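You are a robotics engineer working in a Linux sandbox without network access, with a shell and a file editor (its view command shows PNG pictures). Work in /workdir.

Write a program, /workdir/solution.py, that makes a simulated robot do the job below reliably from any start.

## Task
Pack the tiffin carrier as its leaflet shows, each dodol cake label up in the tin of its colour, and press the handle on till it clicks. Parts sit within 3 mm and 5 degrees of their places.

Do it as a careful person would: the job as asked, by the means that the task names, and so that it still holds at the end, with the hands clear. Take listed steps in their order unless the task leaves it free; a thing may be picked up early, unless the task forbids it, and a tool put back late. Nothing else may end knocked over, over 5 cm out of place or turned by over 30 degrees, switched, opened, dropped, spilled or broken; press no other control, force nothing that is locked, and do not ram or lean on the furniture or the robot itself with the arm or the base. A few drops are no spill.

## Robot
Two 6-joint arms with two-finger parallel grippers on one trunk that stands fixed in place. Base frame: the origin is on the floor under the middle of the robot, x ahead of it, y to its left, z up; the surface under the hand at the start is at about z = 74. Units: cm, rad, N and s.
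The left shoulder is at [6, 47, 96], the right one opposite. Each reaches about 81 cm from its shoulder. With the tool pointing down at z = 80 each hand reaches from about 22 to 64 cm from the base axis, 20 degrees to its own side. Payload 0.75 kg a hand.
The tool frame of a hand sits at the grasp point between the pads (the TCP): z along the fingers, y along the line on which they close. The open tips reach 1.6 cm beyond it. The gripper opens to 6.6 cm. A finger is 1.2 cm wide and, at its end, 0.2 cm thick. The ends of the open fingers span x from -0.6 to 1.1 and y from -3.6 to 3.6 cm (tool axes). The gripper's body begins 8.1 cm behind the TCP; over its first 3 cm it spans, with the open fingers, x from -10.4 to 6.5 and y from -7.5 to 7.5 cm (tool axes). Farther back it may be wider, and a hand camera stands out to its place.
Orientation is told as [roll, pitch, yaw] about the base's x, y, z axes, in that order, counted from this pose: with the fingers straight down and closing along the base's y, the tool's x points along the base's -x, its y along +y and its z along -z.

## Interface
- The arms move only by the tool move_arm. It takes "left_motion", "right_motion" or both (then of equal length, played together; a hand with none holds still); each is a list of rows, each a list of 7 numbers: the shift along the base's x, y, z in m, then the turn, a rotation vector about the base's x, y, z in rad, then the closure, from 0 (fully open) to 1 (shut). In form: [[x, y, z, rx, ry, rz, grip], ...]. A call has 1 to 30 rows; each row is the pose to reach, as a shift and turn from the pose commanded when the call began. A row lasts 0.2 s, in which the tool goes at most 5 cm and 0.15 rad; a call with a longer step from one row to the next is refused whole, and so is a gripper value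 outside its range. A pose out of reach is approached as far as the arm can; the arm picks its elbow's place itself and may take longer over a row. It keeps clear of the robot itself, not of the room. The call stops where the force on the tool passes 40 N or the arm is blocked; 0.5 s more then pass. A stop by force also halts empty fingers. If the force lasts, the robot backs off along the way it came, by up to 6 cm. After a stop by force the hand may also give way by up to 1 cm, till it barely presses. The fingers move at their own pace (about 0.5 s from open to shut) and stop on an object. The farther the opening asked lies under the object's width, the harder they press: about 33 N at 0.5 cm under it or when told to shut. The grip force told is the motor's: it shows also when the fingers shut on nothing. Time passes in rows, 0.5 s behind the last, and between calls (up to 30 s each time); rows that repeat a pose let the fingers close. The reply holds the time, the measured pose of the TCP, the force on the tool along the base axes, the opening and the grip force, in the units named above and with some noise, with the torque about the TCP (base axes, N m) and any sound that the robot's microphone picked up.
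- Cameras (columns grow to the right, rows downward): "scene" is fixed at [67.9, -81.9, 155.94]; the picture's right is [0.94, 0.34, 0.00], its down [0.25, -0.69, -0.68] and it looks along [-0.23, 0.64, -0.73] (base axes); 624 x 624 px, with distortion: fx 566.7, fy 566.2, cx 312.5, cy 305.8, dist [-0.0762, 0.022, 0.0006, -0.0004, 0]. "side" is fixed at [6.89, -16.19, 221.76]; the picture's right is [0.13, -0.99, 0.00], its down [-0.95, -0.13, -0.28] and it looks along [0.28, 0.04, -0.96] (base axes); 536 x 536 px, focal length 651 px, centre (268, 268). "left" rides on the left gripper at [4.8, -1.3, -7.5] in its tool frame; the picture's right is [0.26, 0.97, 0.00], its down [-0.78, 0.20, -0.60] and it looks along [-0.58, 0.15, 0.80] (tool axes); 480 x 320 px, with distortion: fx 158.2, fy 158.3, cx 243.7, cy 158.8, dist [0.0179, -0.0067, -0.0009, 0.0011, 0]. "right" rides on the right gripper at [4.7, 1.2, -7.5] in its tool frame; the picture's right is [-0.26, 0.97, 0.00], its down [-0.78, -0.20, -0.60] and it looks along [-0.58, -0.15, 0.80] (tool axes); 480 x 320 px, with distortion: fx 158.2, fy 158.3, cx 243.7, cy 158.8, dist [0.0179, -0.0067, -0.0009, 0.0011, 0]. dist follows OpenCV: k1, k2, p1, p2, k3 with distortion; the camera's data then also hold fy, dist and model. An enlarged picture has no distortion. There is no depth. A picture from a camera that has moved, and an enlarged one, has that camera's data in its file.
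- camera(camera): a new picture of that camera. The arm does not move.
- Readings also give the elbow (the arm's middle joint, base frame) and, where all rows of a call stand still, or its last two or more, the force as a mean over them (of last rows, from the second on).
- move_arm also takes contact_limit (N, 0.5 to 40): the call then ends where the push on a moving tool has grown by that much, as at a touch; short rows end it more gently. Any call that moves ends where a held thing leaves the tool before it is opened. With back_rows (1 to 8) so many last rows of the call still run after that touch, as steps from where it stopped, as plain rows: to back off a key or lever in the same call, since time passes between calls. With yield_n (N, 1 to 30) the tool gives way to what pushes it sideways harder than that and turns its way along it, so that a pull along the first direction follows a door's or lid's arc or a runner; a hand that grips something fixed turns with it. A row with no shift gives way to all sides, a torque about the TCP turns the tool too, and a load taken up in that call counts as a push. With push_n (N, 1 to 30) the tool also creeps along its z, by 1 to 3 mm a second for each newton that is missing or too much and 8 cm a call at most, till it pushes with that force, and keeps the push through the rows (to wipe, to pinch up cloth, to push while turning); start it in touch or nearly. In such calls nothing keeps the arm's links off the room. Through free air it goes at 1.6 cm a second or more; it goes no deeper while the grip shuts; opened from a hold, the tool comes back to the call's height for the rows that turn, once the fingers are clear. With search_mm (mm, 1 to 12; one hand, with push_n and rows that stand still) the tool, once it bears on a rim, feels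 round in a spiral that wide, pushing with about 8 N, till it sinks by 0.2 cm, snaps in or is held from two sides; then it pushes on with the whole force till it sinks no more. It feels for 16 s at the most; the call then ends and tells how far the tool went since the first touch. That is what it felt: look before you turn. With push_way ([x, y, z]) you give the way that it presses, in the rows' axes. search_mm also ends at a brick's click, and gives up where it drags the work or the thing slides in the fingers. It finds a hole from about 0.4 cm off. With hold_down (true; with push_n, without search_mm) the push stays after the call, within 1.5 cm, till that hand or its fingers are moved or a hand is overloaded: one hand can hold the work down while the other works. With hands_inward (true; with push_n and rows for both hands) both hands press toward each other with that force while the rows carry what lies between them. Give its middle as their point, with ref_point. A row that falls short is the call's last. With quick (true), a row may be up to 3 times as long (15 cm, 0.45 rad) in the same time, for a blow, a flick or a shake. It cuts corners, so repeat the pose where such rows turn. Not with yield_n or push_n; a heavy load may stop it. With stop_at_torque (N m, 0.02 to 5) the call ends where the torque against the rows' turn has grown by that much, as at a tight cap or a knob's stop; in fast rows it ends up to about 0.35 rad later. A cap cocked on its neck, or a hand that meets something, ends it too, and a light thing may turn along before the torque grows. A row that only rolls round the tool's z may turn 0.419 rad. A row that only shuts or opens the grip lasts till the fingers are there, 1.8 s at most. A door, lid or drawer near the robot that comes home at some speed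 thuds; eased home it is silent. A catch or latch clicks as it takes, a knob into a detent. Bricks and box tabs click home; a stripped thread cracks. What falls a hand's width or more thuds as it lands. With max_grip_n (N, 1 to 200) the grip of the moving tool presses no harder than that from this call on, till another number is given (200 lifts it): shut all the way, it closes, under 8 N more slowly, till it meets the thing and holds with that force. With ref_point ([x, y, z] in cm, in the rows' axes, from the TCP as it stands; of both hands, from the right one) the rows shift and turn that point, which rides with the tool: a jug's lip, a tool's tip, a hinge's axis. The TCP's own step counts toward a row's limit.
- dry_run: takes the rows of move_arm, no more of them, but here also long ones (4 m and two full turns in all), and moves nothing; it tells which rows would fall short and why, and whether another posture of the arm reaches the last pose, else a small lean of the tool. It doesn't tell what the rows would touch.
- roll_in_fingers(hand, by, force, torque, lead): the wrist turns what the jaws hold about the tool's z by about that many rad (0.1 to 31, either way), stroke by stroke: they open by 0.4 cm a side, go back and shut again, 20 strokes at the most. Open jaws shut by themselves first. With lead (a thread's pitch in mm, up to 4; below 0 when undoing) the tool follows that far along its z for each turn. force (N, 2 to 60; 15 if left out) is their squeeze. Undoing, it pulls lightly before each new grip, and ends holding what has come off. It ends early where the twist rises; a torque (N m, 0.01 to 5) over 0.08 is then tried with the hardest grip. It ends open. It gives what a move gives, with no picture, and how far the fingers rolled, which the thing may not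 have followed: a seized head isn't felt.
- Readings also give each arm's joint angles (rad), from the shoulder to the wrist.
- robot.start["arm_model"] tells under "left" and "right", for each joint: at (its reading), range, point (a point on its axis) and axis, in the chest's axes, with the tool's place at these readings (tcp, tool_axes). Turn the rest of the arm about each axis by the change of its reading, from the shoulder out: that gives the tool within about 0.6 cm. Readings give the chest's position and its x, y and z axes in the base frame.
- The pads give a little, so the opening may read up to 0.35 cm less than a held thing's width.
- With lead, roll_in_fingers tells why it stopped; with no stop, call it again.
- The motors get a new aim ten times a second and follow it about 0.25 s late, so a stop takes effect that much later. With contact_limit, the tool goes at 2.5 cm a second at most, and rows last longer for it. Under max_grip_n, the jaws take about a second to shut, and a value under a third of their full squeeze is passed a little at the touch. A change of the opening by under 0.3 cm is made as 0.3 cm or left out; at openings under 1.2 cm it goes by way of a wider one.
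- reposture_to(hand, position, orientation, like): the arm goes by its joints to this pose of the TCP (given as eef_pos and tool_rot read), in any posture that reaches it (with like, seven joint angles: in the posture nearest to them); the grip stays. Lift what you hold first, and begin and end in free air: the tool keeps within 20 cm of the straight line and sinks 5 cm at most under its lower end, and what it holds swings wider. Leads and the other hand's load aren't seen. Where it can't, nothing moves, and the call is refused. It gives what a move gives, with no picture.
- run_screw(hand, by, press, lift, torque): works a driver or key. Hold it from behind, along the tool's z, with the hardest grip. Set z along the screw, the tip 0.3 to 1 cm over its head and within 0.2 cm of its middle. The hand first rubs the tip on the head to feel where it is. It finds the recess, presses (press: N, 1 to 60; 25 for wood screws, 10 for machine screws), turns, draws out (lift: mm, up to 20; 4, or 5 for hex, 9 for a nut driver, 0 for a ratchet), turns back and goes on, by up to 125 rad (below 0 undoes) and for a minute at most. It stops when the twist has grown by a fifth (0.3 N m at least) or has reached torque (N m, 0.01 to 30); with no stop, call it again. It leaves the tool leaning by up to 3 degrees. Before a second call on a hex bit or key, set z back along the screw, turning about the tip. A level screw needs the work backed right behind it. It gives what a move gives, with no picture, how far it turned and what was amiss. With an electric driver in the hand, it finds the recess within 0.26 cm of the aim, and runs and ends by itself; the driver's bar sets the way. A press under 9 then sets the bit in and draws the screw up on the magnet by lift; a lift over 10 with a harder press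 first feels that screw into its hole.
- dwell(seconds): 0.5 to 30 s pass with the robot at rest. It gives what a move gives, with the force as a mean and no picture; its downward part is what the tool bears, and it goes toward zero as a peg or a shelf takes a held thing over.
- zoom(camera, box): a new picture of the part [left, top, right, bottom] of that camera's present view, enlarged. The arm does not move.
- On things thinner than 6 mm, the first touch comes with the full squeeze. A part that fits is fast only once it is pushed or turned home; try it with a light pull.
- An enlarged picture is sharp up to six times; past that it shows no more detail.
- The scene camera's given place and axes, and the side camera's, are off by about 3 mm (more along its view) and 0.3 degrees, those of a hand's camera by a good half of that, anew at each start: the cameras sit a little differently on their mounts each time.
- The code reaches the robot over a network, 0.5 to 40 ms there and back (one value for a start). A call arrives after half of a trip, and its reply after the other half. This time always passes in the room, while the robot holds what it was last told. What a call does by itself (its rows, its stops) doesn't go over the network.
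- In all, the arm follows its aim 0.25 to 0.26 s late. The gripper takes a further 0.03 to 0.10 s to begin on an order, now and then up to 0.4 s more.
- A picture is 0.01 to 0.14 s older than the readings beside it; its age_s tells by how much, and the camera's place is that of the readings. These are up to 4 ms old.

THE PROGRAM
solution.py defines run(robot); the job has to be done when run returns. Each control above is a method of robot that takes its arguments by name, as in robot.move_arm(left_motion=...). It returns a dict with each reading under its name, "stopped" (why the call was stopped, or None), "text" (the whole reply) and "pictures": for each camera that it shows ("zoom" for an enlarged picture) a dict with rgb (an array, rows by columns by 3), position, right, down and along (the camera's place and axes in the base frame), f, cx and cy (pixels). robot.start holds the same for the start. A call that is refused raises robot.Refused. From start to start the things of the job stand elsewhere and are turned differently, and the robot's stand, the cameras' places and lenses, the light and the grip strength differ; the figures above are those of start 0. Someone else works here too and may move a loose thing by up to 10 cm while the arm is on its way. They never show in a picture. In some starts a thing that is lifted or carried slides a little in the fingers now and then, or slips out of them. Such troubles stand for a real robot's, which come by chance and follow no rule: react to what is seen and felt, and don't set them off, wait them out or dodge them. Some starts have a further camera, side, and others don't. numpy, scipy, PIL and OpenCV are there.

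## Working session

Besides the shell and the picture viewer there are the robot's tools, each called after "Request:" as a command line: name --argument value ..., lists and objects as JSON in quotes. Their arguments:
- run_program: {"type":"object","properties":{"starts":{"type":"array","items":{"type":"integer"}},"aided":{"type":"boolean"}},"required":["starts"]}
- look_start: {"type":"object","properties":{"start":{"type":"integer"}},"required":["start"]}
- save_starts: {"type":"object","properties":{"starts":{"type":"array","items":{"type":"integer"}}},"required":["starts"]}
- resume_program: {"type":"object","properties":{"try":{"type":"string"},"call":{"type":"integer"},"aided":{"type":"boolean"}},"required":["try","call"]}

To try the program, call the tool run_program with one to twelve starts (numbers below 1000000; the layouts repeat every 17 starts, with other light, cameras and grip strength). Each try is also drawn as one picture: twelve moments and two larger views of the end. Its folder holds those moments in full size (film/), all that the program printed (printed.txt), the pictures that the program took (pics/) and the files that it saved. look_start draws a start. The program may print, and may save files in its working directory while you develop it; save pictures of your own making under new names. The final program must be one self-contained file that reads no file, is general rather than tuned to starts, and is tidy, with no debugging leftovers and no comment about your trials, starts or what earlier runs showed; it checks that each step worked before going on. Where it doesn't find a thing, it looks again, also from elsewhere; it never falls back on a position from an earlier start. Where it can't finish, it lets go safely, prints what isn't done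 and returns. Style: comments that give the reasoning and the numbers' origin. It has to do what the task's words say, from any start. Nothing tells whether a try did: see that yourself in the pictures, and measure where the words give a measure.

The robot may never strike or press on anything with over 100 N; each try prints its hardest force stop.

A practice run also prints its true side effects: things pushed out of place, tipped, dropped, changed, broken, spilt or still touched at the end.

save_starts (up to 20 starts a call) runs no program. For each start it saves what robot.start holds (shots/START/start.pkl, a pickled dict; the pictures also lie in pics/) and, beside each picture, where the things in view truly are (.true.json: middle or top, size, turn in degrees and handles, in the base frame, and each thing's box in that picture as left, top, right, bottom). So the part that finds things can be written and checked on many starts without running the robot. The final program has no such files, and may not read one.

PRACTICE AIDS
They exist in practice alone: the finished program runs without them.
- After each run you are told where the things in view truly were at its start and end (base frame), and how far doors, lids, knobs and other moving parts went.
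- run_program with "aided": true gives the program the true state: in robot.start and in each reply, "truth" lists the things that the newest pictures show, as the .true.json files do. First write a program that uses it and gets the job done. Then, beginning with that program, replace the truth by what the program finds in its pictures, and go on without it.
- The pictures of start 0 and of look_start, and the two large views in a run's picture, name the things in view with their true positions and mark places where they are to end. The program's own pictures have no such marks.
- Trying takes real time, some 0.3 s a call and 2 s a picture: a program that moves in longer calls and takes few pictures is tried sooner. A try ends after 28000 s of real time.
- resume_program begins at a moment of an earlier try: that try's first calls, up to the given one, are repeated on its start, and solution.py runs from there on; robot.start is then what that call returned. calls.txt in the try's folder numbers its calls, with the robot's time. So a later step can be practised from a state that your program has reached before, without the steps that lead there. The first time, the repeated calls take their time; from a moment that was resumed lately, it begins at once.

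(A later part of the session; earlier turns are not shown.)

View /workdir/tmp/m1.png

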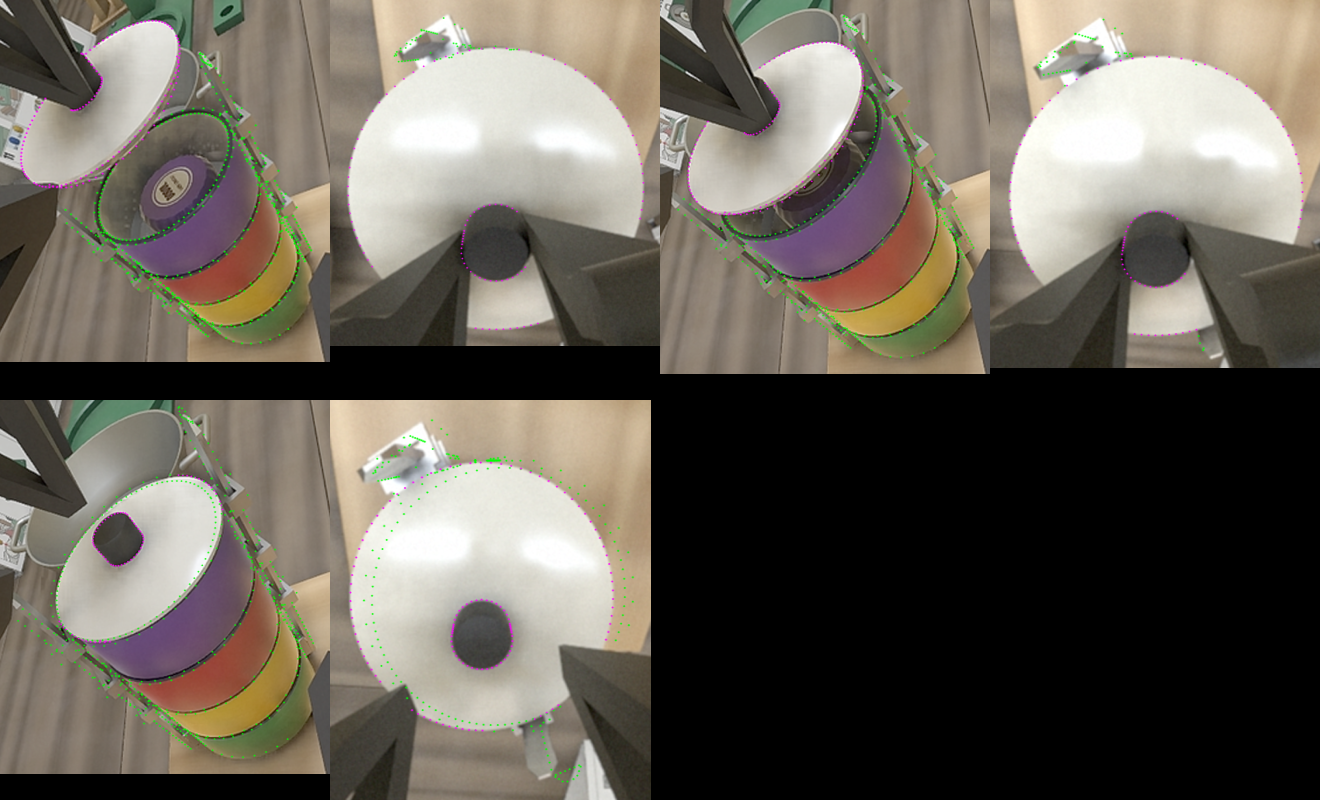

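```bash
cd /workdir; ls; wc -l src/*; cat build.py; df -h /workdir | tail -1
```

```text
build.py
pics
runs
shots
solution.py
src
start0
tmp
   134 src/10_maths.py
   230 src/20_arm.py
   165 src/30_shapes.py
   149 src/35_parts.py
   282 src/40_vision.py
   196 src/50_survey.py
   222 src/60_cell.py
   378 src/70_plan.py
   189 src/80_work.py
   450 src/85_pack.py
  2395 total
import glob,sys,re
s=''.join(open(f).read() for f in sorted(glob.glob('/workdir/src/*.py')))
if 'final' in sys.argv: s=re.sub(r'^ *#D .*\n','',s,flags=re.M)
else:
    s=s.replace('#D ','')+open('/workdir/tmp/dev.py').read()
    for extra in sys.argv[1:]: s+=open(extra).read()
compile(s,'solution.py','exec');open('/workdir/solution.py','w').write(s);print(len(s.split('\n')),'lines')
/dev/vda        252G  2.6G   79G   4% /
```

```bash
cd /workdir; cat src/80_work.py src/85_pack.py
```

```text
# ----------------------------------------------------------------------------
# Moving parts about the table
# ----------------------------------------------------------------------------

LIFT = 3.5  # a part is lifted and lowered straight over this height


def slide(grasp, hold):
    """How far a part that lies at hold in the tool's axes has slid on the pads since grasp."""
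    return norm(moved(inverse(hold), PAD * Z) - moved(grasp.held, PAD * Z))


class Mover(Cell):
    def __init__(self, robot):
        super().__init__(robot)
        self.taken = None  # the grasp of the latest pick, and where the part lay

    def obstacles(self, arm):
        return np.vstack([arm.other.points] + [part.points for part in self.parts.values() if part is not arm.load])

    def room(self, arm, T, points):
        """The least room round the hand, its load and the forearm at T."""
        outline, gap = moved(T, arm.shape.hull.vertices), arm_gap(arm, arm.shape, T, points)
        if arm.load:
            hull = arm.load.shape.hull
            outline = np.vstack([outline, moved(T @ arm.hold, hull.vertices)])
            gap = min(gap, hull.distance(moved(inverse(T @ arm.hold), points)).min())
        if self.area is not None:  # what lies beyond is unknown rather than in the way
            gap = min(gap, max(3 - self.beyond(outline).max(), 1.5))
        return min(gap, outline[:, 2].min() - TABLE - BOARD[2] + 1, platform_gap(outline))

    def travel(self, arm, goal):
        """Go to goal by the shortest of some routes that keeps 3.5 cm off everything, or comes nearest to that.

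        A route rises and draws in toward the shoulder, swings round it, and goes out and down again.
        """
        def via(T, height, radius, aside):
            T = shifted(T, Z * max(height - T[2, 3], 0) + aside)
            inward = unit((arm.shoulder - T[:3, 3]) * [1, 1, 0])
            T = shifted(T, inward * max(arm.distance(T[:3, 3]) - radius, 0))
            return shifted(T, inward * 1.2 * max(arm.stretch(T) - STRETCH, 0))

        def route(height, radius, aside=np.zeros(6)):
            a, b = via(start, height, radius, aside[:3]), via(goal, height, radius, aside[3:])
            path = arm.line(a) + arm.sweep(b, start=a) + arm.line(goal, start=b)
            rooms = np.array([self.room(arm, T, points) for T in path])
            unreached = sum(not arm.reaches(T, STRETCH + 1.5, 0.02) for T in path)
            blocked = rooms.min() < min(ends, 1.0) - 0.5
            return blocked, ((3.5 - rooms).clip(0) ** 2).sum() + 3 * unreached + 0.05 * len(path), rooms.min(), path

        start, points = arm.tool, self.obstacles(arm)
        ends = min(self.room(arm, T, points) for T in (start, goal))
        unsure = self.missing or any(part.lost for part in self.parts.values())  # then over the straps' height
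        ways = list(itertools.product((98, 104) if unsure else (0, 85, 91, 98, 104), (99, 48, 38)))
        best = min((route(*way) for way in ways), key=lambda found: found[:2])
        if best[2] < min(ends, 2.5) - 0.3:  # tight, so detours to all sides are tried as well
            detours = (route(*way, 5 * draw) for way, draw in zip(itertools.cycle(ways), DRAWS[1:76]))
            best = min(best, *detours, key=lambda found: found[:2])
        #D dbg(f"  travel {arm.hand} n={len(best[3])} least={best[2]:.1f} ends={ends:.1f} top={max(T[2,3] for T in best[3]):.0f} to {goal[:3,3].round(1)}")
        if best[0]:
            raise Trouble(f"the {arm.hand} arm has no clear way")
        arm.follow(best[3])
        arm.recall(goal)

    def park(self, *arms):
        """The hands go back beside the trunk, where they hide least from the fixed cameras."""
        for arm in arms or self.arms:
            goal = pose(turn(Z * -0.9 * arm.side) @ DOWN, [11, 20 * arm.side, 104])
            if norm((arm.read - goal)[:3, 3]) > 3:
                self.travel(arm, goal)
            if arm.closure and not arm.load:
                arm.grip(FULL_OPENING)

    def look_round(self):
        """Seek the missing parts from elsewhere: with the fixed cameras past an arm in a new place,
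        and with that hand's camera from over the carrier's height."""
        for (y, yaw), arm in itertools.product(((46, 0), (22, -0.3)), self.arms):
            if self.missing:
                self.travel(arm, pose(turn(Z * yaw * arm.side) @ DOWN, [35, y * arm.side, 102]))
                if len(self.boards) < 2:
                    self.find_boards()
                self.search([look for camera in self.cameras for look in self.tiles(camera)])
                if self.missing and self.parts:
                    self.search_by_hand(arm)
                self.park()
        self.mark_area()
        #D dbg_parts(self, "look round")

    def search_by_hand(self, arm):
        """The nearest known part tells where the camera truly is; without that, its word is too rough."""
        known = min(self.parts.values(), key=lambda part: norm(part.middle - arm.tool[:3, 3]))
        view = self.hand_view(arm, known.points, 4)
        score, T = find(self.screened(view, known.points), known, 4.5)
        if score > known.sizes.least:
            arm.learn(known.T @ inverse(T) @ view.T)
            middles = corners((36, 60), arm.tool[1, 3] + np.array([-24, 0, 24]), [TABLE])
            self.search([(self.hand_view(arm, middle[None], 18, SURE), middle, 14) for middle in middles])

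    def sight(self, arm, part, reach, spin):
        """Look at a lying part from over it; that tells where the tool truly is."""
        view = self.screened(self.hand_view(arm, part.points, reach), part.points)
        score, T = find(view, part, reach + 0.5, 0.08, spin)
        #D dbg(f"  sight {part.name} {score:.2f} d={fmt(difference(part.T,T))}")
        if score < min(part.sizes.least, SEEN + 0.05) or norm((T - part.T)[:3, 3]) > reach + 1:
            self.misses.append((part.kind, part.middle))
            part.lost = True
            raise Trouble(f"the {arm.hand} hand's camera does not show the {part.name} where it was")
        turned = spin_between(part.T, T) * part.keyed
        if abs(turned) > 6 * DEG:  # more than the tool is ever off
            part.T = spun(part.T, turned)
        view.T = part.T @ inverse(T) @ view.T
        part.prior, part.doubt, part.sighted = part.T, part.doubts(0.6, 2 * DEG), True
        part.doubt[2:5] = (0.05, 0.3 * DEG, 0.3 * DEG) if part.level else (0.3, 3 * DEG, 3 * DEG)
        adjust([view], [part], 0.15, 4)
        arm.learn(view.T)
        #D dbg(f"     err={fmt(arm.error)} {vs(part)}")
        if abs(turned) > 15 * DEG:
            raise Trouble(f"the {part.name} is turned otherwise than the survey showed")

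    def shut_on(self, arm, part, grasp):
        """The last 2.2 cm along the fingers, which are then shut."""
        arm.settle(backed(part.T @ grasp.approach, 2.2), 0.15, 3)
        arm.go(part.T @ grasp.approach, 1.0)
        #D dbg(f"  at grasp d={fmt(difference(part.T@grasp.approach,arm.tool))}")
        arm.grip(0, part.sizes.force)
        #D dbg(f"  opening {arm.opening} force {self.robot.log[-1][2][arm.hand+'_finger_force']}")
        if not grasp.width[0] < arm.opening < grasp.width[1]:
            raise Trouble(f"the fingers shut to {arm.opening} cm, so not on the {part.name}")

    def grasp(self, arm, part, grasp):
        """Come in along the fingers, looking twice, and shut them on the part."""
        self.travel(arm, backed(part.T @ grasp.approach, grasp.hover))
        arm.grip(FULL_OPENING)
        for distance, reach, spin in ((grasp.hover, 3.0, math.pi / 2), (4.0, 1.0, 0)):
            arm.settle(backed(part.T @ grasp.approach, distance), 0.3, 2)
            self.sight(arm, part, reach, spin)
        arm.grip(part.sizes.opening)
        self.shut_on(arm, part, grasp)

    def pick(self, arm, part, grasp):
        self.grasp(arm, part, grasp)
        self.taken = grasp, part.T
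        arm.load, arm.hold, part.level = part, inverse(grasp.held), False
        arm.go(shifted(arm.tool, LIFT * Z), 1.0)
        if not self.check_hold(arm) and part.kind != "cake":  # a cake is proved by the opening, too
            raise Trouble(f"the {part.name} does not show in the fingers")

    def check_hold(self, arm):
        """See by the hand's own camera how the part lies in the fingers; False if it doesn't show there.

        It may have swung about the pads, but a fit that has it slid far on them has taken one edge for another.
        """
        part, view = arm.load, self.hand_view(arm, arm.load.points, 1.5)
        fits = [find(view, part, reach, 0.1) for reach in (0.5, 1.5)]
        if max(score for score, _ in fits) < SEEN + 0.15 and not part.round:
            fits.append(seek(view, part, part.doubts(0.4, 0.25), 2.5, 200))
        score, T = max(fits, key=lambda fit: fit[0] - 0.08 * slide(self.taken[0], inverse(view.T) @ fit[1]) ** 2)
        #D dbg(f"  hold {part.name} {score:.2f} d={fmt(difference(part.T,T))} {vs(part)}")
        if score > SEEN:
            part.T, arm.hold = T, inverse(view.T) @ T
        return score > SEEN

    def tool_for(self, arm, grasp, goal):
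        """The tool's pose that brings its load to goal.

        A cake that hangs a little askew is left so, and so is any part if levelling it takes the
        arm out of reach. Its lowest edge then comes to goal's foot, and it settles when it is let go.
        """
        tool, part = goal @ inverse(arm.hold), arm.load
        if part.kind != "cake" and arm.reaches(tool, STRETCH + 0.5, 0.05):
            return tool
        R = (goal @ grasp.held)[:3, :3]
        off = moved(goal, part.footprint) - moved(arm.hold, part.footprint) @ R.T
        return pose(R, [*off.mean(0)[:2], off[:, 2].max()])

    def put(self, arm, grasp, goal):
        part = arm.load
        self.travel(arm, shifted(self.tool_for(arm, grasp, goal), LIFT * Z))
        self.check_hold(arm)
        tool = self.tool_for(arm, grasp, goal)
        arm.settle(shifted(tool, 1.5 * Z), 0.2, 3)
        # The tool's height is known to a few millimetres, and the arm gives 1 mm for each newton.
        arm.go(shifted(tool, Z * (0.1 if part.kind == "cake" else -0.25)), 0.5)
        #D dbg(f"  put d={fmt(difference(tool,arm.tool))}")
        arm.load, part.T = None, goal
        arm.grip(part.sizes.opening)
        arm.go(backed(arm.tool, 6), 1.5)


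# ----------------------------------------------------------------------------
# Packing the carrier
# ----------------------------------------------------------------------------

STILL = doubts(0.03, 0.03, 0.001, 0.001)  # of a camera that has not moved since its last picture
# The pushes tried on the handle, up to just under the 40 N at which a call is stopped.
PUSHES = (12, 16, 20, 25, 30, 36)


def standing(T):
    """The carrier's pose with any tipping taken out: a push on its straps rocks it on its foot."""
    return upright(moved(T, -TIN_HEIGHT * Z) + TIN_HEIGHT * Z, yaw_of(T))


def gates(part):
    """The heights over its seat at which a part is looked at, and how far off it may be there."""
    tips, top = STRAP_TOP - SEATS[part.name], entry_height(part)
    if part.kind == "cake":  # the fingers clear the tin's wall by 2 mm; nothing but the arm centres a cake
        rim = -FLOOR + 1
        above = np.linspace(top, rim, 1 + math.ceil((top - rim) / 6))[:-1]
        return [(h, 0.3) for h in above] + [(rim, 0.16), (1.2, 0.2), (0.1, 0.09)]
    if part.kind == "lid":  # its skirt has 1.6 mm of play in the rim
        return [(top, 0.3), (2.2, 0.16), (SKIRT + 0.3, 0.1)]
    if part.kind == "handle":
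        return [(top, 0.25), (tips + 0.4, 0.11)]
    # The wall clears the straps by 6 mm, and a lug's funnel takes in a tip that is 2.5 mm off.
    tips -= LUG_BOTTOM
    threaded = np.linspace(tips - 1.4, 1.0, 1 + math.ceil((tips - 2.4) / 3.5))
    return [(top, 0.25), (tips + 1.6, 0.2), (tips + 0.4, 0.12)] + [(h, 0.3) for h in threaded]


def threaded(part, height):
    """Whether, at this height over its seat, a tin's lugs are on the straps."""
    return part.kind == "tin" and SEATS[part.name] + height + LUG_BOTTOM < STRAP_TOP


def misfit(part, goal):
    """How far part lies beside goal and over it, and by what angle it is tilted. A cake is judged by its foot."""
    keys = np.outer([0] if part.round else [-STRAP, STRAP], X) - Z * CAKE_HEIGHT * (part.kind == "cake")
    off, tilt = moved(part.T, keys) - moved(goal, keys), tilt_of(inverse(goal) @ part.T)
    dip = CAKE_RADIUS * math.sin(tilt) * (part.kind == "cake")
    return norm(off[:, :2], axis=1).max(), off[:, 2].mean() - dip, tilt


def offness(part, goal):
    """One measure of a held part's misfit, in cm; its height and tilt matter less than its place."""
    beside, over, tilt = misfit(part, goal)
    return max(beside, abs(over) / 2.5, 3 * tilt * (part.kind != "cake"))


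def seated(part, goal, tries):
    """The task allows 3 mm and 5 degrees. The pictures tell a cake's place in its tin to 0.5 mm, and the tin
    has 1 mm of play; each try that has failed makes do with more. Other parts centre themselves if they lie flat."""
    beside, over, tilt = misfit(part, goal)
    if part.kind == "cake":
        return beside < 0.16 + 0.02 * tries and over < 0.4
    return beside < 0.35 and abs(over) < 0.35 and tilt < 3.5 * DEG


class Packer(Mover):
    def __init__(self, robot):
        super().__init__(robot)
        self.site = None
        self.entered = False  # the part that is due may be in the carrier
        self.faults = []  # what had to be left amiss
        self.tilts = []  # by which the right tool was seen to be off its reading, upright over the carrier

    @property
    def due(self):
        return list(SEATS)[len(self.packed)]

    def place(self, seat, height=0):
        """Height over seat, which is told in the carrier's axes."""
        return shifted(standing(self.carrier.T) @ seat, Z * height)

    def observer_pose(self, part, tool):
        """Where the left hand's camera sees both straps side by side, from 20 to 30 cm off,
        and much of part while the right tool takes it to the pose tool."""
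        left, right, axis = self.left, self.right, self.carrier.T[:3, 3]
        way, hold = way_in(part, tool), inverse(right.tool if right.load else tool) @ part.T
        held = moved(hold, part.shape.cloud[::3])
        towards = bearing(left.shoulder - axis)
        towards += wrap(yaw_of(self.carrier.T) + math.pi / 2 - towards, math.pi)
        sight, poses, costs = unit([-0.33, 0.1, 0.94]), [], []  # it looks past the fingers that way
        for distance, height, aside in itertools.product((23, 26, 29, 33, 38), (107, 103),
                                                         (0, -15, 15, -30, 30, -50, 50)):
            eye = axis * [1, 1, 0] + distance * heading(towards + aside * DEG) + height * Z
            hidden = np.mean([right.shape.hides(held, moved(inverse(T), eye), 0.3) for T in way[1:]])
            look = unit(axis + 11 * Z - eye)
            for roll in np.arange(0, 360, 20) * DEG:
< truncated lines 282-357 >
...= seen
        starts += [[far.T, tool, carrier.T, T] for tool, T in self.guesses(far, near, part, steady)]
        fits = [fitted(poses) for poses in starts]
        scores, poses = max(fits, key=lambda fit: sum(fit[0]) + 0.02 * (fit is fits[0]))
        take(poses)
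        if right.load and not part.round:
            own, held = self.turns(far, near, part)
            if own != held:
                about = pose(np.eye(3), part.T[:3, 3])
                about = about @ pose(turn(Z * held)) @ inverse(about)
                near.prior, part.prior = about @ near.prior, about @ part.prior
                turned = fitted([far.T, about @ near.T, spun(carrier.T, own), about @ part.T])
                #D dbg(f"   turns {own/DEG:.0f} {held/DEG:.0f} {sum(turned[0])-sum(scores):.2f}")
                scores, poses = max((scores, poses), turned, key=lambda fit: sum(fit[0]))
        #D dbg_watch(free, poses, scores, fits)
        for body, score in ((carrier, max(scores[0], scores[2]) + 0.05), (part, max(scores[1], scores[3]))):
            if score < SEEN:
                take(starts[0])
                raise Trouble(f"the hands' cameras lost sight of the {body.name}")
        take(poses)
        left.learn(far.T)
        right.learn(near.T)
        right.hold = inverse(near.T) @ part.T
        if part.round:
            self.tilts.append(right.error[3:5])
        return far, near

    def come_over(self, part, tool, height):
        """Bring the right tool to height over its pose at part's seat, and the left one to where it can watch."""
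        self.travel(self.right, shifted(tool, Z * height))
        self.entered = True
        self.travel(self.left, self.observer_pose(part, tool))
        return self.watch(part, first=True)

    def withdraw(self):
        """Take the right tool, with what it may hold, straight out from between the straps."""
        arm = self.right
        low = np.vstack([moved(arm.tool, arm.shape.hull.vertices), *([arm.load.points] if arm.load else [])])
        rise = self.carrier.T[2, 3] + STRAP_TOP + 2 - low[:, 2].min()
        if arm.tool[2, 2] > -0.7 and not arm.load:  # a level tool is drawn back instead
            arm.go(backed(arm.tool, 5), 1.5)
        elif rise > 0.5:
            arm.go(shifted(arm.tool, rise * Z), 1.5)

    def back_off(self, arm):
        """After trouble: open fingers that carry nothing, and get clear of the table or the carrier."""
        if not arm.load:
            if arm.closure == 1:  # inside a tin there is room for little more than a cake's width
                arm.grip(arm.opening + 0.5 if arm.opening > 5 else min(arm.opening + 2.5, 4.5))
            if arm.closure or arm.tool[2, 3] < TABLE + 10:
                arm.go(backed(arm.tool, 3), 1.5)
        if arm is self.right and self.entered:
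            self.withdraw()

    def put_back(self, arm):
        if arm.load:
            self.entered = False
            self.park(arm.other)
            self.put(arm, *self.taken)

    def check_grasp(self, grasp):
        """A part that has shifted much in the fingers leaves them no room in the carrier. Each failure
        so far widens the limits by a third, lest a part that always hangs askew is never tried."""
        part, hold = self.right.load, self.right.hold
        slid = slide(grasp, hold)
        swung = tilt_of(grasp.held @ hold) if part.round else norm(rotvec((grasp.held @ hold)[:3, :3]))
        most = (0.7, 9 * DEG) if part.kind == "cake" else (1.3, 15 * DEG)
        slack = 1 + sum(name == part.name for name, _, _ in self.failures) / 3
        #D if slid > most[0] * .6 or swung > most[1] * .6: dbg(f"  grasp slid {slid:.2f} swung {swung/DEG:.0f}")
        if slid > most[0] * slack or swung > most[1] * slack:
            raise Trouble(f"the {part.name} has shifted in the fingers")

    def steer(self, part, grasp, goal, tolerance):
        """Correct by the readings till the held part is well within tolerance of goal."""
        arm = self.right
        for k in range(8):
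            tool, over = self.tool_for(arm, grasp, goal), misfit(part, goal)[1]
            if k and abs(over) < 0.15:  # if it rests on something, each correction would press it harder
                tool[2, 3] = arm.tool[2, 3]
            arm.go(tool, 1.0)
            if offness(part, goal) < 0.7 * tolerance:
                break

    def lower(self, part, grasp, seat, k=0):
        """Lower the held part to seat, correcting by sight at each gate from the k-th on; let go and look."""
        arm, stops, tries = self.right, gates(part), 0
        for _ in range(len(stops) + 20):
            height, tolerance = stops[k]
            if threaded(part, height):  # against the straps, corrections would only wind the arm up
                arm.go(self.tool_for(arm, grasp, self.place(seat, height)), 1.0)
            else:
                self.steer(part, grasp, self.place(seat, height), tolerance)
            self.watch(part)
            beside, over, tilt = misfit(part, self.place(seat, height))
            #D dbg(f"  gate {k} h={height:.1f} {beside:.2f} {over:.2f} t{tilt/DEG:.1f} c{tilt_of(self.carrier.T)/DEG:.1f}")
            if part.kind != "cake":
                self.check_grasp(grasp)
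            if threaded(part, height) and (over > 0.7 or tilt > 7 * DEG):  # caught on a strap
                k, tries = k - 1, 0
            elif threaded(part, height) and beside > 0.7:  # the lugs have passed beside the straps
                self.withdraw()
                k, tries = 0, 0
            elif offness(part, self.place(seat, height)) < tolerance * (1 + tries / 4):
                k, tries = k + 1, 0
            else:
                tries += 1
            if k == len(stops):
                break
        else:
            raise Trouble(f"the {part.name} does not line up with the carrier")
        if part.kind != "cake":  # a further move would put a cake 1 mm off again; it is let go where it is
            arm.go(self.tool_for(arm, grasp, self.place(seat, 0 if part.kind == "handle" else -0.2)), 0.4)
        #D dbg(f"  down {np.round(misfit(part,self.place(seat)),2)} {true_misfit(part)}")
        arm.load, part.T = None, self.place(seat)
        arm.grip(arm.opening + 0.55 if part.kind == "cake" else part.sizes.opening)
        arm.go(backed(arm.tool, 2), 0.7)
        self.withdraw()
        self.watch(part)
        #D dbg(f"  released {np.round(misfit(part,self.place(seat)),2)} {true_misfit(part)}")

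    def reseat(self, part, grasp, seat, aim):
        """Take a part that lies badly in the carrier once more, and lower it anew to aim."""
        arm = self.right
        if part.round:  # its turn is unknown, and the tool's must be the one that passes the straps
            part.T = spun(part.T, spin_between(part.T, self.place(seat)))
        arm.grip(2 * CAKE_RADIUS + 0.7 if part.kind == "cake" else part.sizes.opening)
        arm.settle(backed(self.place(seat) @ grasp.held, 4.5), 0.2)
        self.watch(part)
        #D dbg(f"NOTE reseat {np.round(misfit(part,self.place(seat)),2)} {true_misfit(part)}")
        beside, over, _ = misfit(part, self.place(seat))
        # Round a cake that lies farther off there is no room for the fingers.
        if not seated(part, self.place(seat), -1) and (part.kind != "cake" or beside < 0.7):
            self.shut_on(arm, part, grasp)
            arm.load, arm.hold = part, inverse(grasp.held)
            above = [k for k, (height, _) in enumerate(gates(part)) if height > over + 0.5 * (part.kind != "cake") - 0.2]
            arm.go(shifted(arm.tool, 0.5 * Z), 0.5)
            self.watch(part)
            self.lower(part, grasp, aim, max(above, default=0))
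        self.withdraw()

    def press(self, handle, seat):
        """Take the perched handle from above and push, harder each time, till it clicks."""
        arm, handle.level = self.right, True
        handle.T = self.place(seat, misfit(handle, self.place(seat))[1])
        options = [grasp_at(GRIP_HEIGHT * Z, tool_axes(roll), GRIP_WIDTH, 0) for roll in (0, 180)]
        self.grasp(arm, handle, min(options, key=lambda option: arm.effort(handle.T @ option.held)))
        for force in PUSHES:
            if not arm.clicks:
                arm.follow([arm.tool], 10, push_n=force)
                #D dbg(f"  press {force} {arm.clicks} z={arm.read[2,3]:.2f} o={arm.opening} {true_misfit(handle)}")
        arm.follow([arm.tool], 10, push_n=2)  # opened under load, the tool would jump down
        arm.grip(handle.sizes.opening)
        arm.go(backed(arm.tool, 7), 1.5)
        if not arm.clicks:
            raise Trouble("the handle has not clicked")
        handle.T = self.place(seat)

    def finish(self, part, grasp, seat):
        """See to it that a part which lies in the carrier is on its seat."""
        locked = part.kind == "handle" and self.right.clicks
        aim = seat
        for tries in range(5 if part.kind == "cake" else 3):
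            if locked or seated(part, self.place(seat), tries):
                break
            if part.kind == "cake" and tries:  # it has missed twice, so part of the miss is likely to come again
                aim = shifted(aim, (seat - inverse(standing(self.carrier.T)) @ part.T)[:3, 3] * [0.5, 0.5, 0])
            self.reseat(part, grasp, seat, aim)
        if part.kind == "handle" and not self.right.clicks:
            self.press(part, seat)
        beside, over, tilt = misfit(part, self.place(seat))
        #D dbg(f"DONE {part.name} {np.round([beside,over,tilt/DEG],2)} {true_misfit(part)}")
        if max(beside, abs(over)) > 0.4 or tilt > 6 * DEG:  # the task's limits and what the pictures are unsure of
            self.faults.append(f"the {part.name} lies {10 * beside:.0f} mm beside and {10 * over:.0f} mm over"
                               f" its place, tilted by {tilt / DEG:.0f} degrees")
        del self.parts[part.name]
        self.packed, self.entered = (*self.packed, part.name), False
        self.carrier.shape = carrier_shape(self.packed)
        print(f"Packed the {part.name}.")

    def pack(self, part, grasp, seat):
        arm, seat = self.right, inverse(standing(self.carrier.T)) @ seat
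        self.pick(arm, part, grasp)
        self.check_grasp(grasp)
        self.come_over(part, self.tool_for(arm, grasp, self.place(seat)), entry_height(part))
        self.check_grasp(grasp)
        arm.clicks = 0
        self.lower(part, grasp, seat)
        self.finish(part, grasp, seat)

    def look_inside(self):
        """The part that is due was let go, or slipped, over the carrier: if it is in there, go on from that."""
        part, planner = Part(self.due, np.eye(4)), Planner(self)
        grasp = min(grasps(part.kind, True), key=lambda grasp: planner.seat(part, grasp)[0])
        cost, part.T = planner.seat(part, grasp)
        seat, views = inverse(standing(self.carrier.T)) @ part.T, ()
        self.parts[part.name] = part
        if np.isfinite(cost):
            with contextlib.suppress(Trouble):
                views = self.come_over(part, backed(part.T @ grasp.held, 7 * (part.kind == "handle")), entry_height(part))
        if not any(part.kind == "handle" or part.name in name_costs(view, part) for view in views):
            self.entered, part.lost = False, True
            raise Trouble(f"the {part.name} does not show in the carrier")
        self.finish(part, grasp, seat)

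    def choose_move(self):
        if self.site is None and not self.packed:
            self.site = Planner(self).choose_site()
        planner = Planner(self, self.site)
        move = planner.next_move() or planner.make_room()
        if not move:
            self.site = None
            raise Trouble(f"neither hand has a way to move the {self.due if planner.sited else 'base'}")
        return move

    def step(self, troubled):
        """Look at the table and do one move; after trouble, clear that up first."""
        if troubled:
            for arm in (self.right, self.left):
                self.back_off(arm)
                self.put_back(arm)
            if self.entered:
                self.look_inside()
                return
        self.park()
        self.survey()
        if self.missing:
            self.look_round()
        if "base" in self.missing:
            raise Trouble("no camera shows the base")
        if self.due in self.missing:
            self.entered = bool(self.packed) or Planner(self, self.site).sited
            raise Trouble(f"no camera shows the {self.due} on the table")
        # A picture of the one part tells its tilt far better than the survey, and the grasp follows from that.
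        part = self.parts[self.choose_move().name]
        self.track(part, (self.fixed_view(camera, part.points, 2.5) for camera in self.cameras))
        move = self.choose_move()
        part = self.parts[move.name]
        #D dbg(f"MOVE {move.name} {move.arm.hand} final={move.final} lean={math.acos(-(part.T@move.grasp.approach)[2,2])/DEG:.0f} level={part.level} {part.T[:3,3].round(1)} -> {move.goal[:3,3].round(1)} {vs(part)}")
        attempt = part.name, move.arm, part.T @ move.grasp.approach
        try:
            if move.final:
                self.pack(part, move.grasp, move.goal)
            else:
                self.pick(move.arm, part, move.grasp)
                self.put(move.arm, move.grasp, move.goal)
        except Trouble:
            self.failures.append(attempt)
            raise

    def leave(self, troubled):
        """Put down whatever is still held, and take the hands away."""
        for arm in (self.right, self.left) if troubled else ():
            with contextlib.suppress(Trouble):
                self.back_off(arm)
                self.put_back(arm)
            if arm.load:  # with no way back, it is lowered where it is till it touches something
                with contextlib.suppress(Trouble):
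                    arm.go(shifted(arm.tool, Z * (TABLE - arm.load.points[:, 2].min())), 1.0, contact_limit=6)
                arm.load = None
                with contextlib.suppress(Trouble):
                    self.back_off(arm)
        try:
            self.park()
        except Trouble as trouble:
            self.faults.append(f"the hands are not parked, as {trouble}")


def run(robot):
    packer, troubled, idle = Packer(robot), False, 0
    # Bringing the base to its site may take several moves and setbacks; twenty without a part packed lead nowhere.
    while len(packer.packed) < len(SEATS) and idle < 20:
        before = packer.packed
        try:
            packer.step(troubled)
            troubled = False
        except Trouble as trouble:
            #D dbg(f"TROUBLE {trouble}"); idle += 3
            print(f"Setback: {trouble}.")
            troubled = True
        idle = idle + 1 if packer.packed == before else 0
    packer.leave(troubled)
    for fault in packer.faults + [f"the {name} is not packed" for name in SEATS if name not in packer.packed]:
        print(f"Not done: {fault}.")
```

```bash
cd /workdir; sed -n 88,172p src/85_pack.py; python build.py; cat tmp/s.py | head -40
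```

```text
                                                         (0, -15, 15, -30, 30, -50, 50)):
            eye = axis * [1, 1, 0] + distance * heading(towards + aside * DEG) + height * Z
            hidden = np.mean([right.shape.hides(held, moved(inverse(T), eye), 0.3) for T in way[1:]])
            look = unit(axis + 11 * Z - eye)
            for roll in np.arange(0, 360, 20) * DEG:
                R = turn(look * roll) @ swing(sight, look)
                poses.append(pose(R, eye - R @ left.mount[:3, 3]))
                costs.append(0.06 * distance - 0.02 * height + abs(aside) / 100 + 1.5 * hidden)
        points = np.vstack([self.obstacles(left)] + [moved(T, right.shape.hedge) for T in way[:2]])
        for k, in by_cost(left.effort(np.array(poses)) + costs, len(poses)):
            if left.reaches(poses[k]) and self.room(left, poses[k], points) > 2.9:
                return poses[k]
        raise Trouble("the left hand's camera cannot get a view of the carrier")

    def guesses(self, far, near, part, steady):
        """Poses of the right tool and the part, pieced together from what each view shows by itself."""
        reach = 1.0 if steady else 2.0
        hold = inverse(near.T) @ find(near, part, reach)[1]
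        aside = find(far, part, reach)[1][:3, 3]
        # The tool placed by the part as the left hand sees it, or by the carrier as the right one does.
        by_part = shifted(near.T, aside - (near.T @ hold)[:3, 3])
        tool = self.carrier.T @ inverse(find(near, self.carrier, reach, 0.025 if steady else 0.04)[1]) @ near.T
        found = [(T, T @ hold) for T in (by_part, tool)]
        # Or by both: the part slid along the right hand's line of sight, and all swung about the top rim's
        # middle, which hardly changes that hand's picture, till the part is on the left hand's line of sight.
        hub = moved(self.carrier.T, Z * PITCH * sum(name.endswith("tin") for name in self.packed))
        lines = (tool @ near.mount)[:3, 3], (tool @ hold)[:3, 3], far.camera[:3, 3], aside
        for here, there in ((lines[1], aside), (crossing(*lines), crossing(*lines[2:], *lines[:2]))):
            R = swing(here - hub, there - hub)
            about = pose(R, hub - R @ hub)
            found.append((about @ tool, about @ pose((tool @ hold)[:3, :3], here)))
        return found

    def turns(self, far, near, part):
        """The turns of the carrier, and of the right tool with the held part, that best suit straps and lugs.

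        Neither turn moves a round edge, so the fit may rest at a wrong one. The right turns gain some
        30 edge samples and chance up to 8, so that is what it takes to turn one against the other.
        """
        steps, apart = np.arange(-18, 19), np.arange(-36, 37)
        carrier, held = (turn_merits(far, body, steps * DEG) - (steps / 4) ** 2 for body in (self.carrier, part))
        between = turn_merits(near, self.carrier, apart * DEG) - 8 * (apart != 0)
        merits = carrier[:, None] + held + between[36 + steps[:, None] - steps]
        return steps[list(divmod(merits.argmax(), len(steps)))] * DEG

    def watch(self, part, first=False):
        """Fit the carrier, the part and both tools to a picture from each hand, and give these views."""
        left, right, carrier, reach = self.left, self.right, self.carrier, 3.5 if first else 1.0
        both = np.vstack([carrier.points, part.points])
        far = self.screened(self.hand_view(left, both, reach, TOOL_DOUBT if first else STILL), both)
        top = both[norm(both - part.T[:3, 3], axis=1) < 9]
        steady = right.load and not first
        near = self.screened(self.hand_view(right, top, 1.5, TOOL_DOUBT / (2 if steady else 1)), top)
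        far.screens.append((right.shape, near, 0.2))
        # Long straps tell the right tool's tilt well, but a full carrier hardly does. In one posture
        # the reading's error stays the same within half a degree, so the earlier pictures vouch for it.
        if part.round and len(self.tilts) > 3:
            near.prior = nudged(right.read, np.r_[right.error[:3], np.median(self.tilts, 0), right.error[5]])
            near.doubt = np.r_[near.doubt[:3], 0.5 * DEG, 0.5 * DEG, near.doubt[5]]
        seen = find(far, carrier, reach, 0.04)[1]
        carrier.prior, carrier.doubt = standing(carrier.T), doubts(0.3, 0.05, 0.5 * DEG, 2 * DEG)
        part.prior, part.doubt = part.T, part.doubts(0.6, 4 * DEG)
        if part.kind == "cake":  # it hangs within about 2 degrees of level, which is closer than its edges tell
            part.prior, part.doubt = upright(part.T[:3, 3], yaw_of(part.T)), part.doubts(0.6, 1.5 * DEG)
        free = far, near, carrier, part

        def take(poses):
            for item, T in zip(free, poses):
                item.T = T

        def fitted(poses):
            take(poses)
            adjust([far, near], [carrier, part], 0.25)
            return [match(view, body) for view in (far, near) for body in (carrier, part)], [k.T for k in free]

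        # Edges are only caught from 2 mm off, so fresh starts are tried beside what was expected.
        starts = [[item.T for item in free]]
        if first:
            far.T = carrier.T @ inverse(seen) @ far.T
        else:
            carrier.T = seen
        starts += [[far.T, tool, carrier.T, T] for tool, T in self.guesses(far, near, part, steady)]
        fits = [fitted(poses) for poses in starts]
        scores, poses = max(fits, key=lambda fit: sum(fit[0]) + 0.02 * (fit is fits[0]))
        take(poses)
2457 lines
# s.py RUNPREFIX : compact summary of the debug logs
import sys,glob,re
for d in sorted(glob.glob(f'/workdir/runs/{sys.argv[1]}*')):
    out=[];W=[];G=[]
    try: lines=open(d+'/dbg.txt').readlines()
    except OSError: print(d,'no log');continue
    for l in lines:
        l=re.sub(r' +',' ',l.strip());t=l.split(' ')
        if len(t)<2 or (t[1]=='##' and t[2]=='stops') or 'untracked base as {}' in l: continue
        l=re.sub(r' / stops so far.*','',l)
        if t[1]=='MOVE':
            m=re.match(r'(\d+) MOVE (.*) (\w)\w+ final=(\w)\w+ lean=(\d+)',l);nm=m[2];nm=''.join(w[0] for w in nm.split()) if ' ' in nm else nm
            out.append(f"{nm.upper() if m[4]=='T' else nm+'/'+m[3]}");W=[];G=[]
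        elif t[1]=='gate': G.append(t[2])
        elif t[1]=='DONE':
            m=re.search(r'true\[(\S+) (\S+) (\S+) t(\d+)',l)
            out[-1]+=':%d'%len(G)+('<%d>'%round(10*(float(m[1])**2+float(m[2])**2)**.5) if m else '')+('!z%s t%s'%(m[3],m[4]) if m and (abs(float(m[3]))>.25 or int(m[4])>2) else '')
        elif t[1]=='press': out.append('p%s%s'%(t[2],'*'*int(t[3])))
        elif t[1]=='##' and ('snap' in l or 'left the tool' in l): pass
        elif t[1] in('TROUBLE','##','NOTE','untracked') or 'Error' in l or t[1]=='look' or (t[1]=='survey:' and not l.endswith('missing=[]')): out.append('\n  '+l.replace('TROUBLE the ','T ').replace('out of reach, approached as far as the arm can','oor')[:110]+'\n  ')
        elif t[1]=='cpu': out.append('n='+t[0])
    print(d.split('start')[-1],'|',re.sub(r'\n  \s*\n','\n',' '.join(out)))
```

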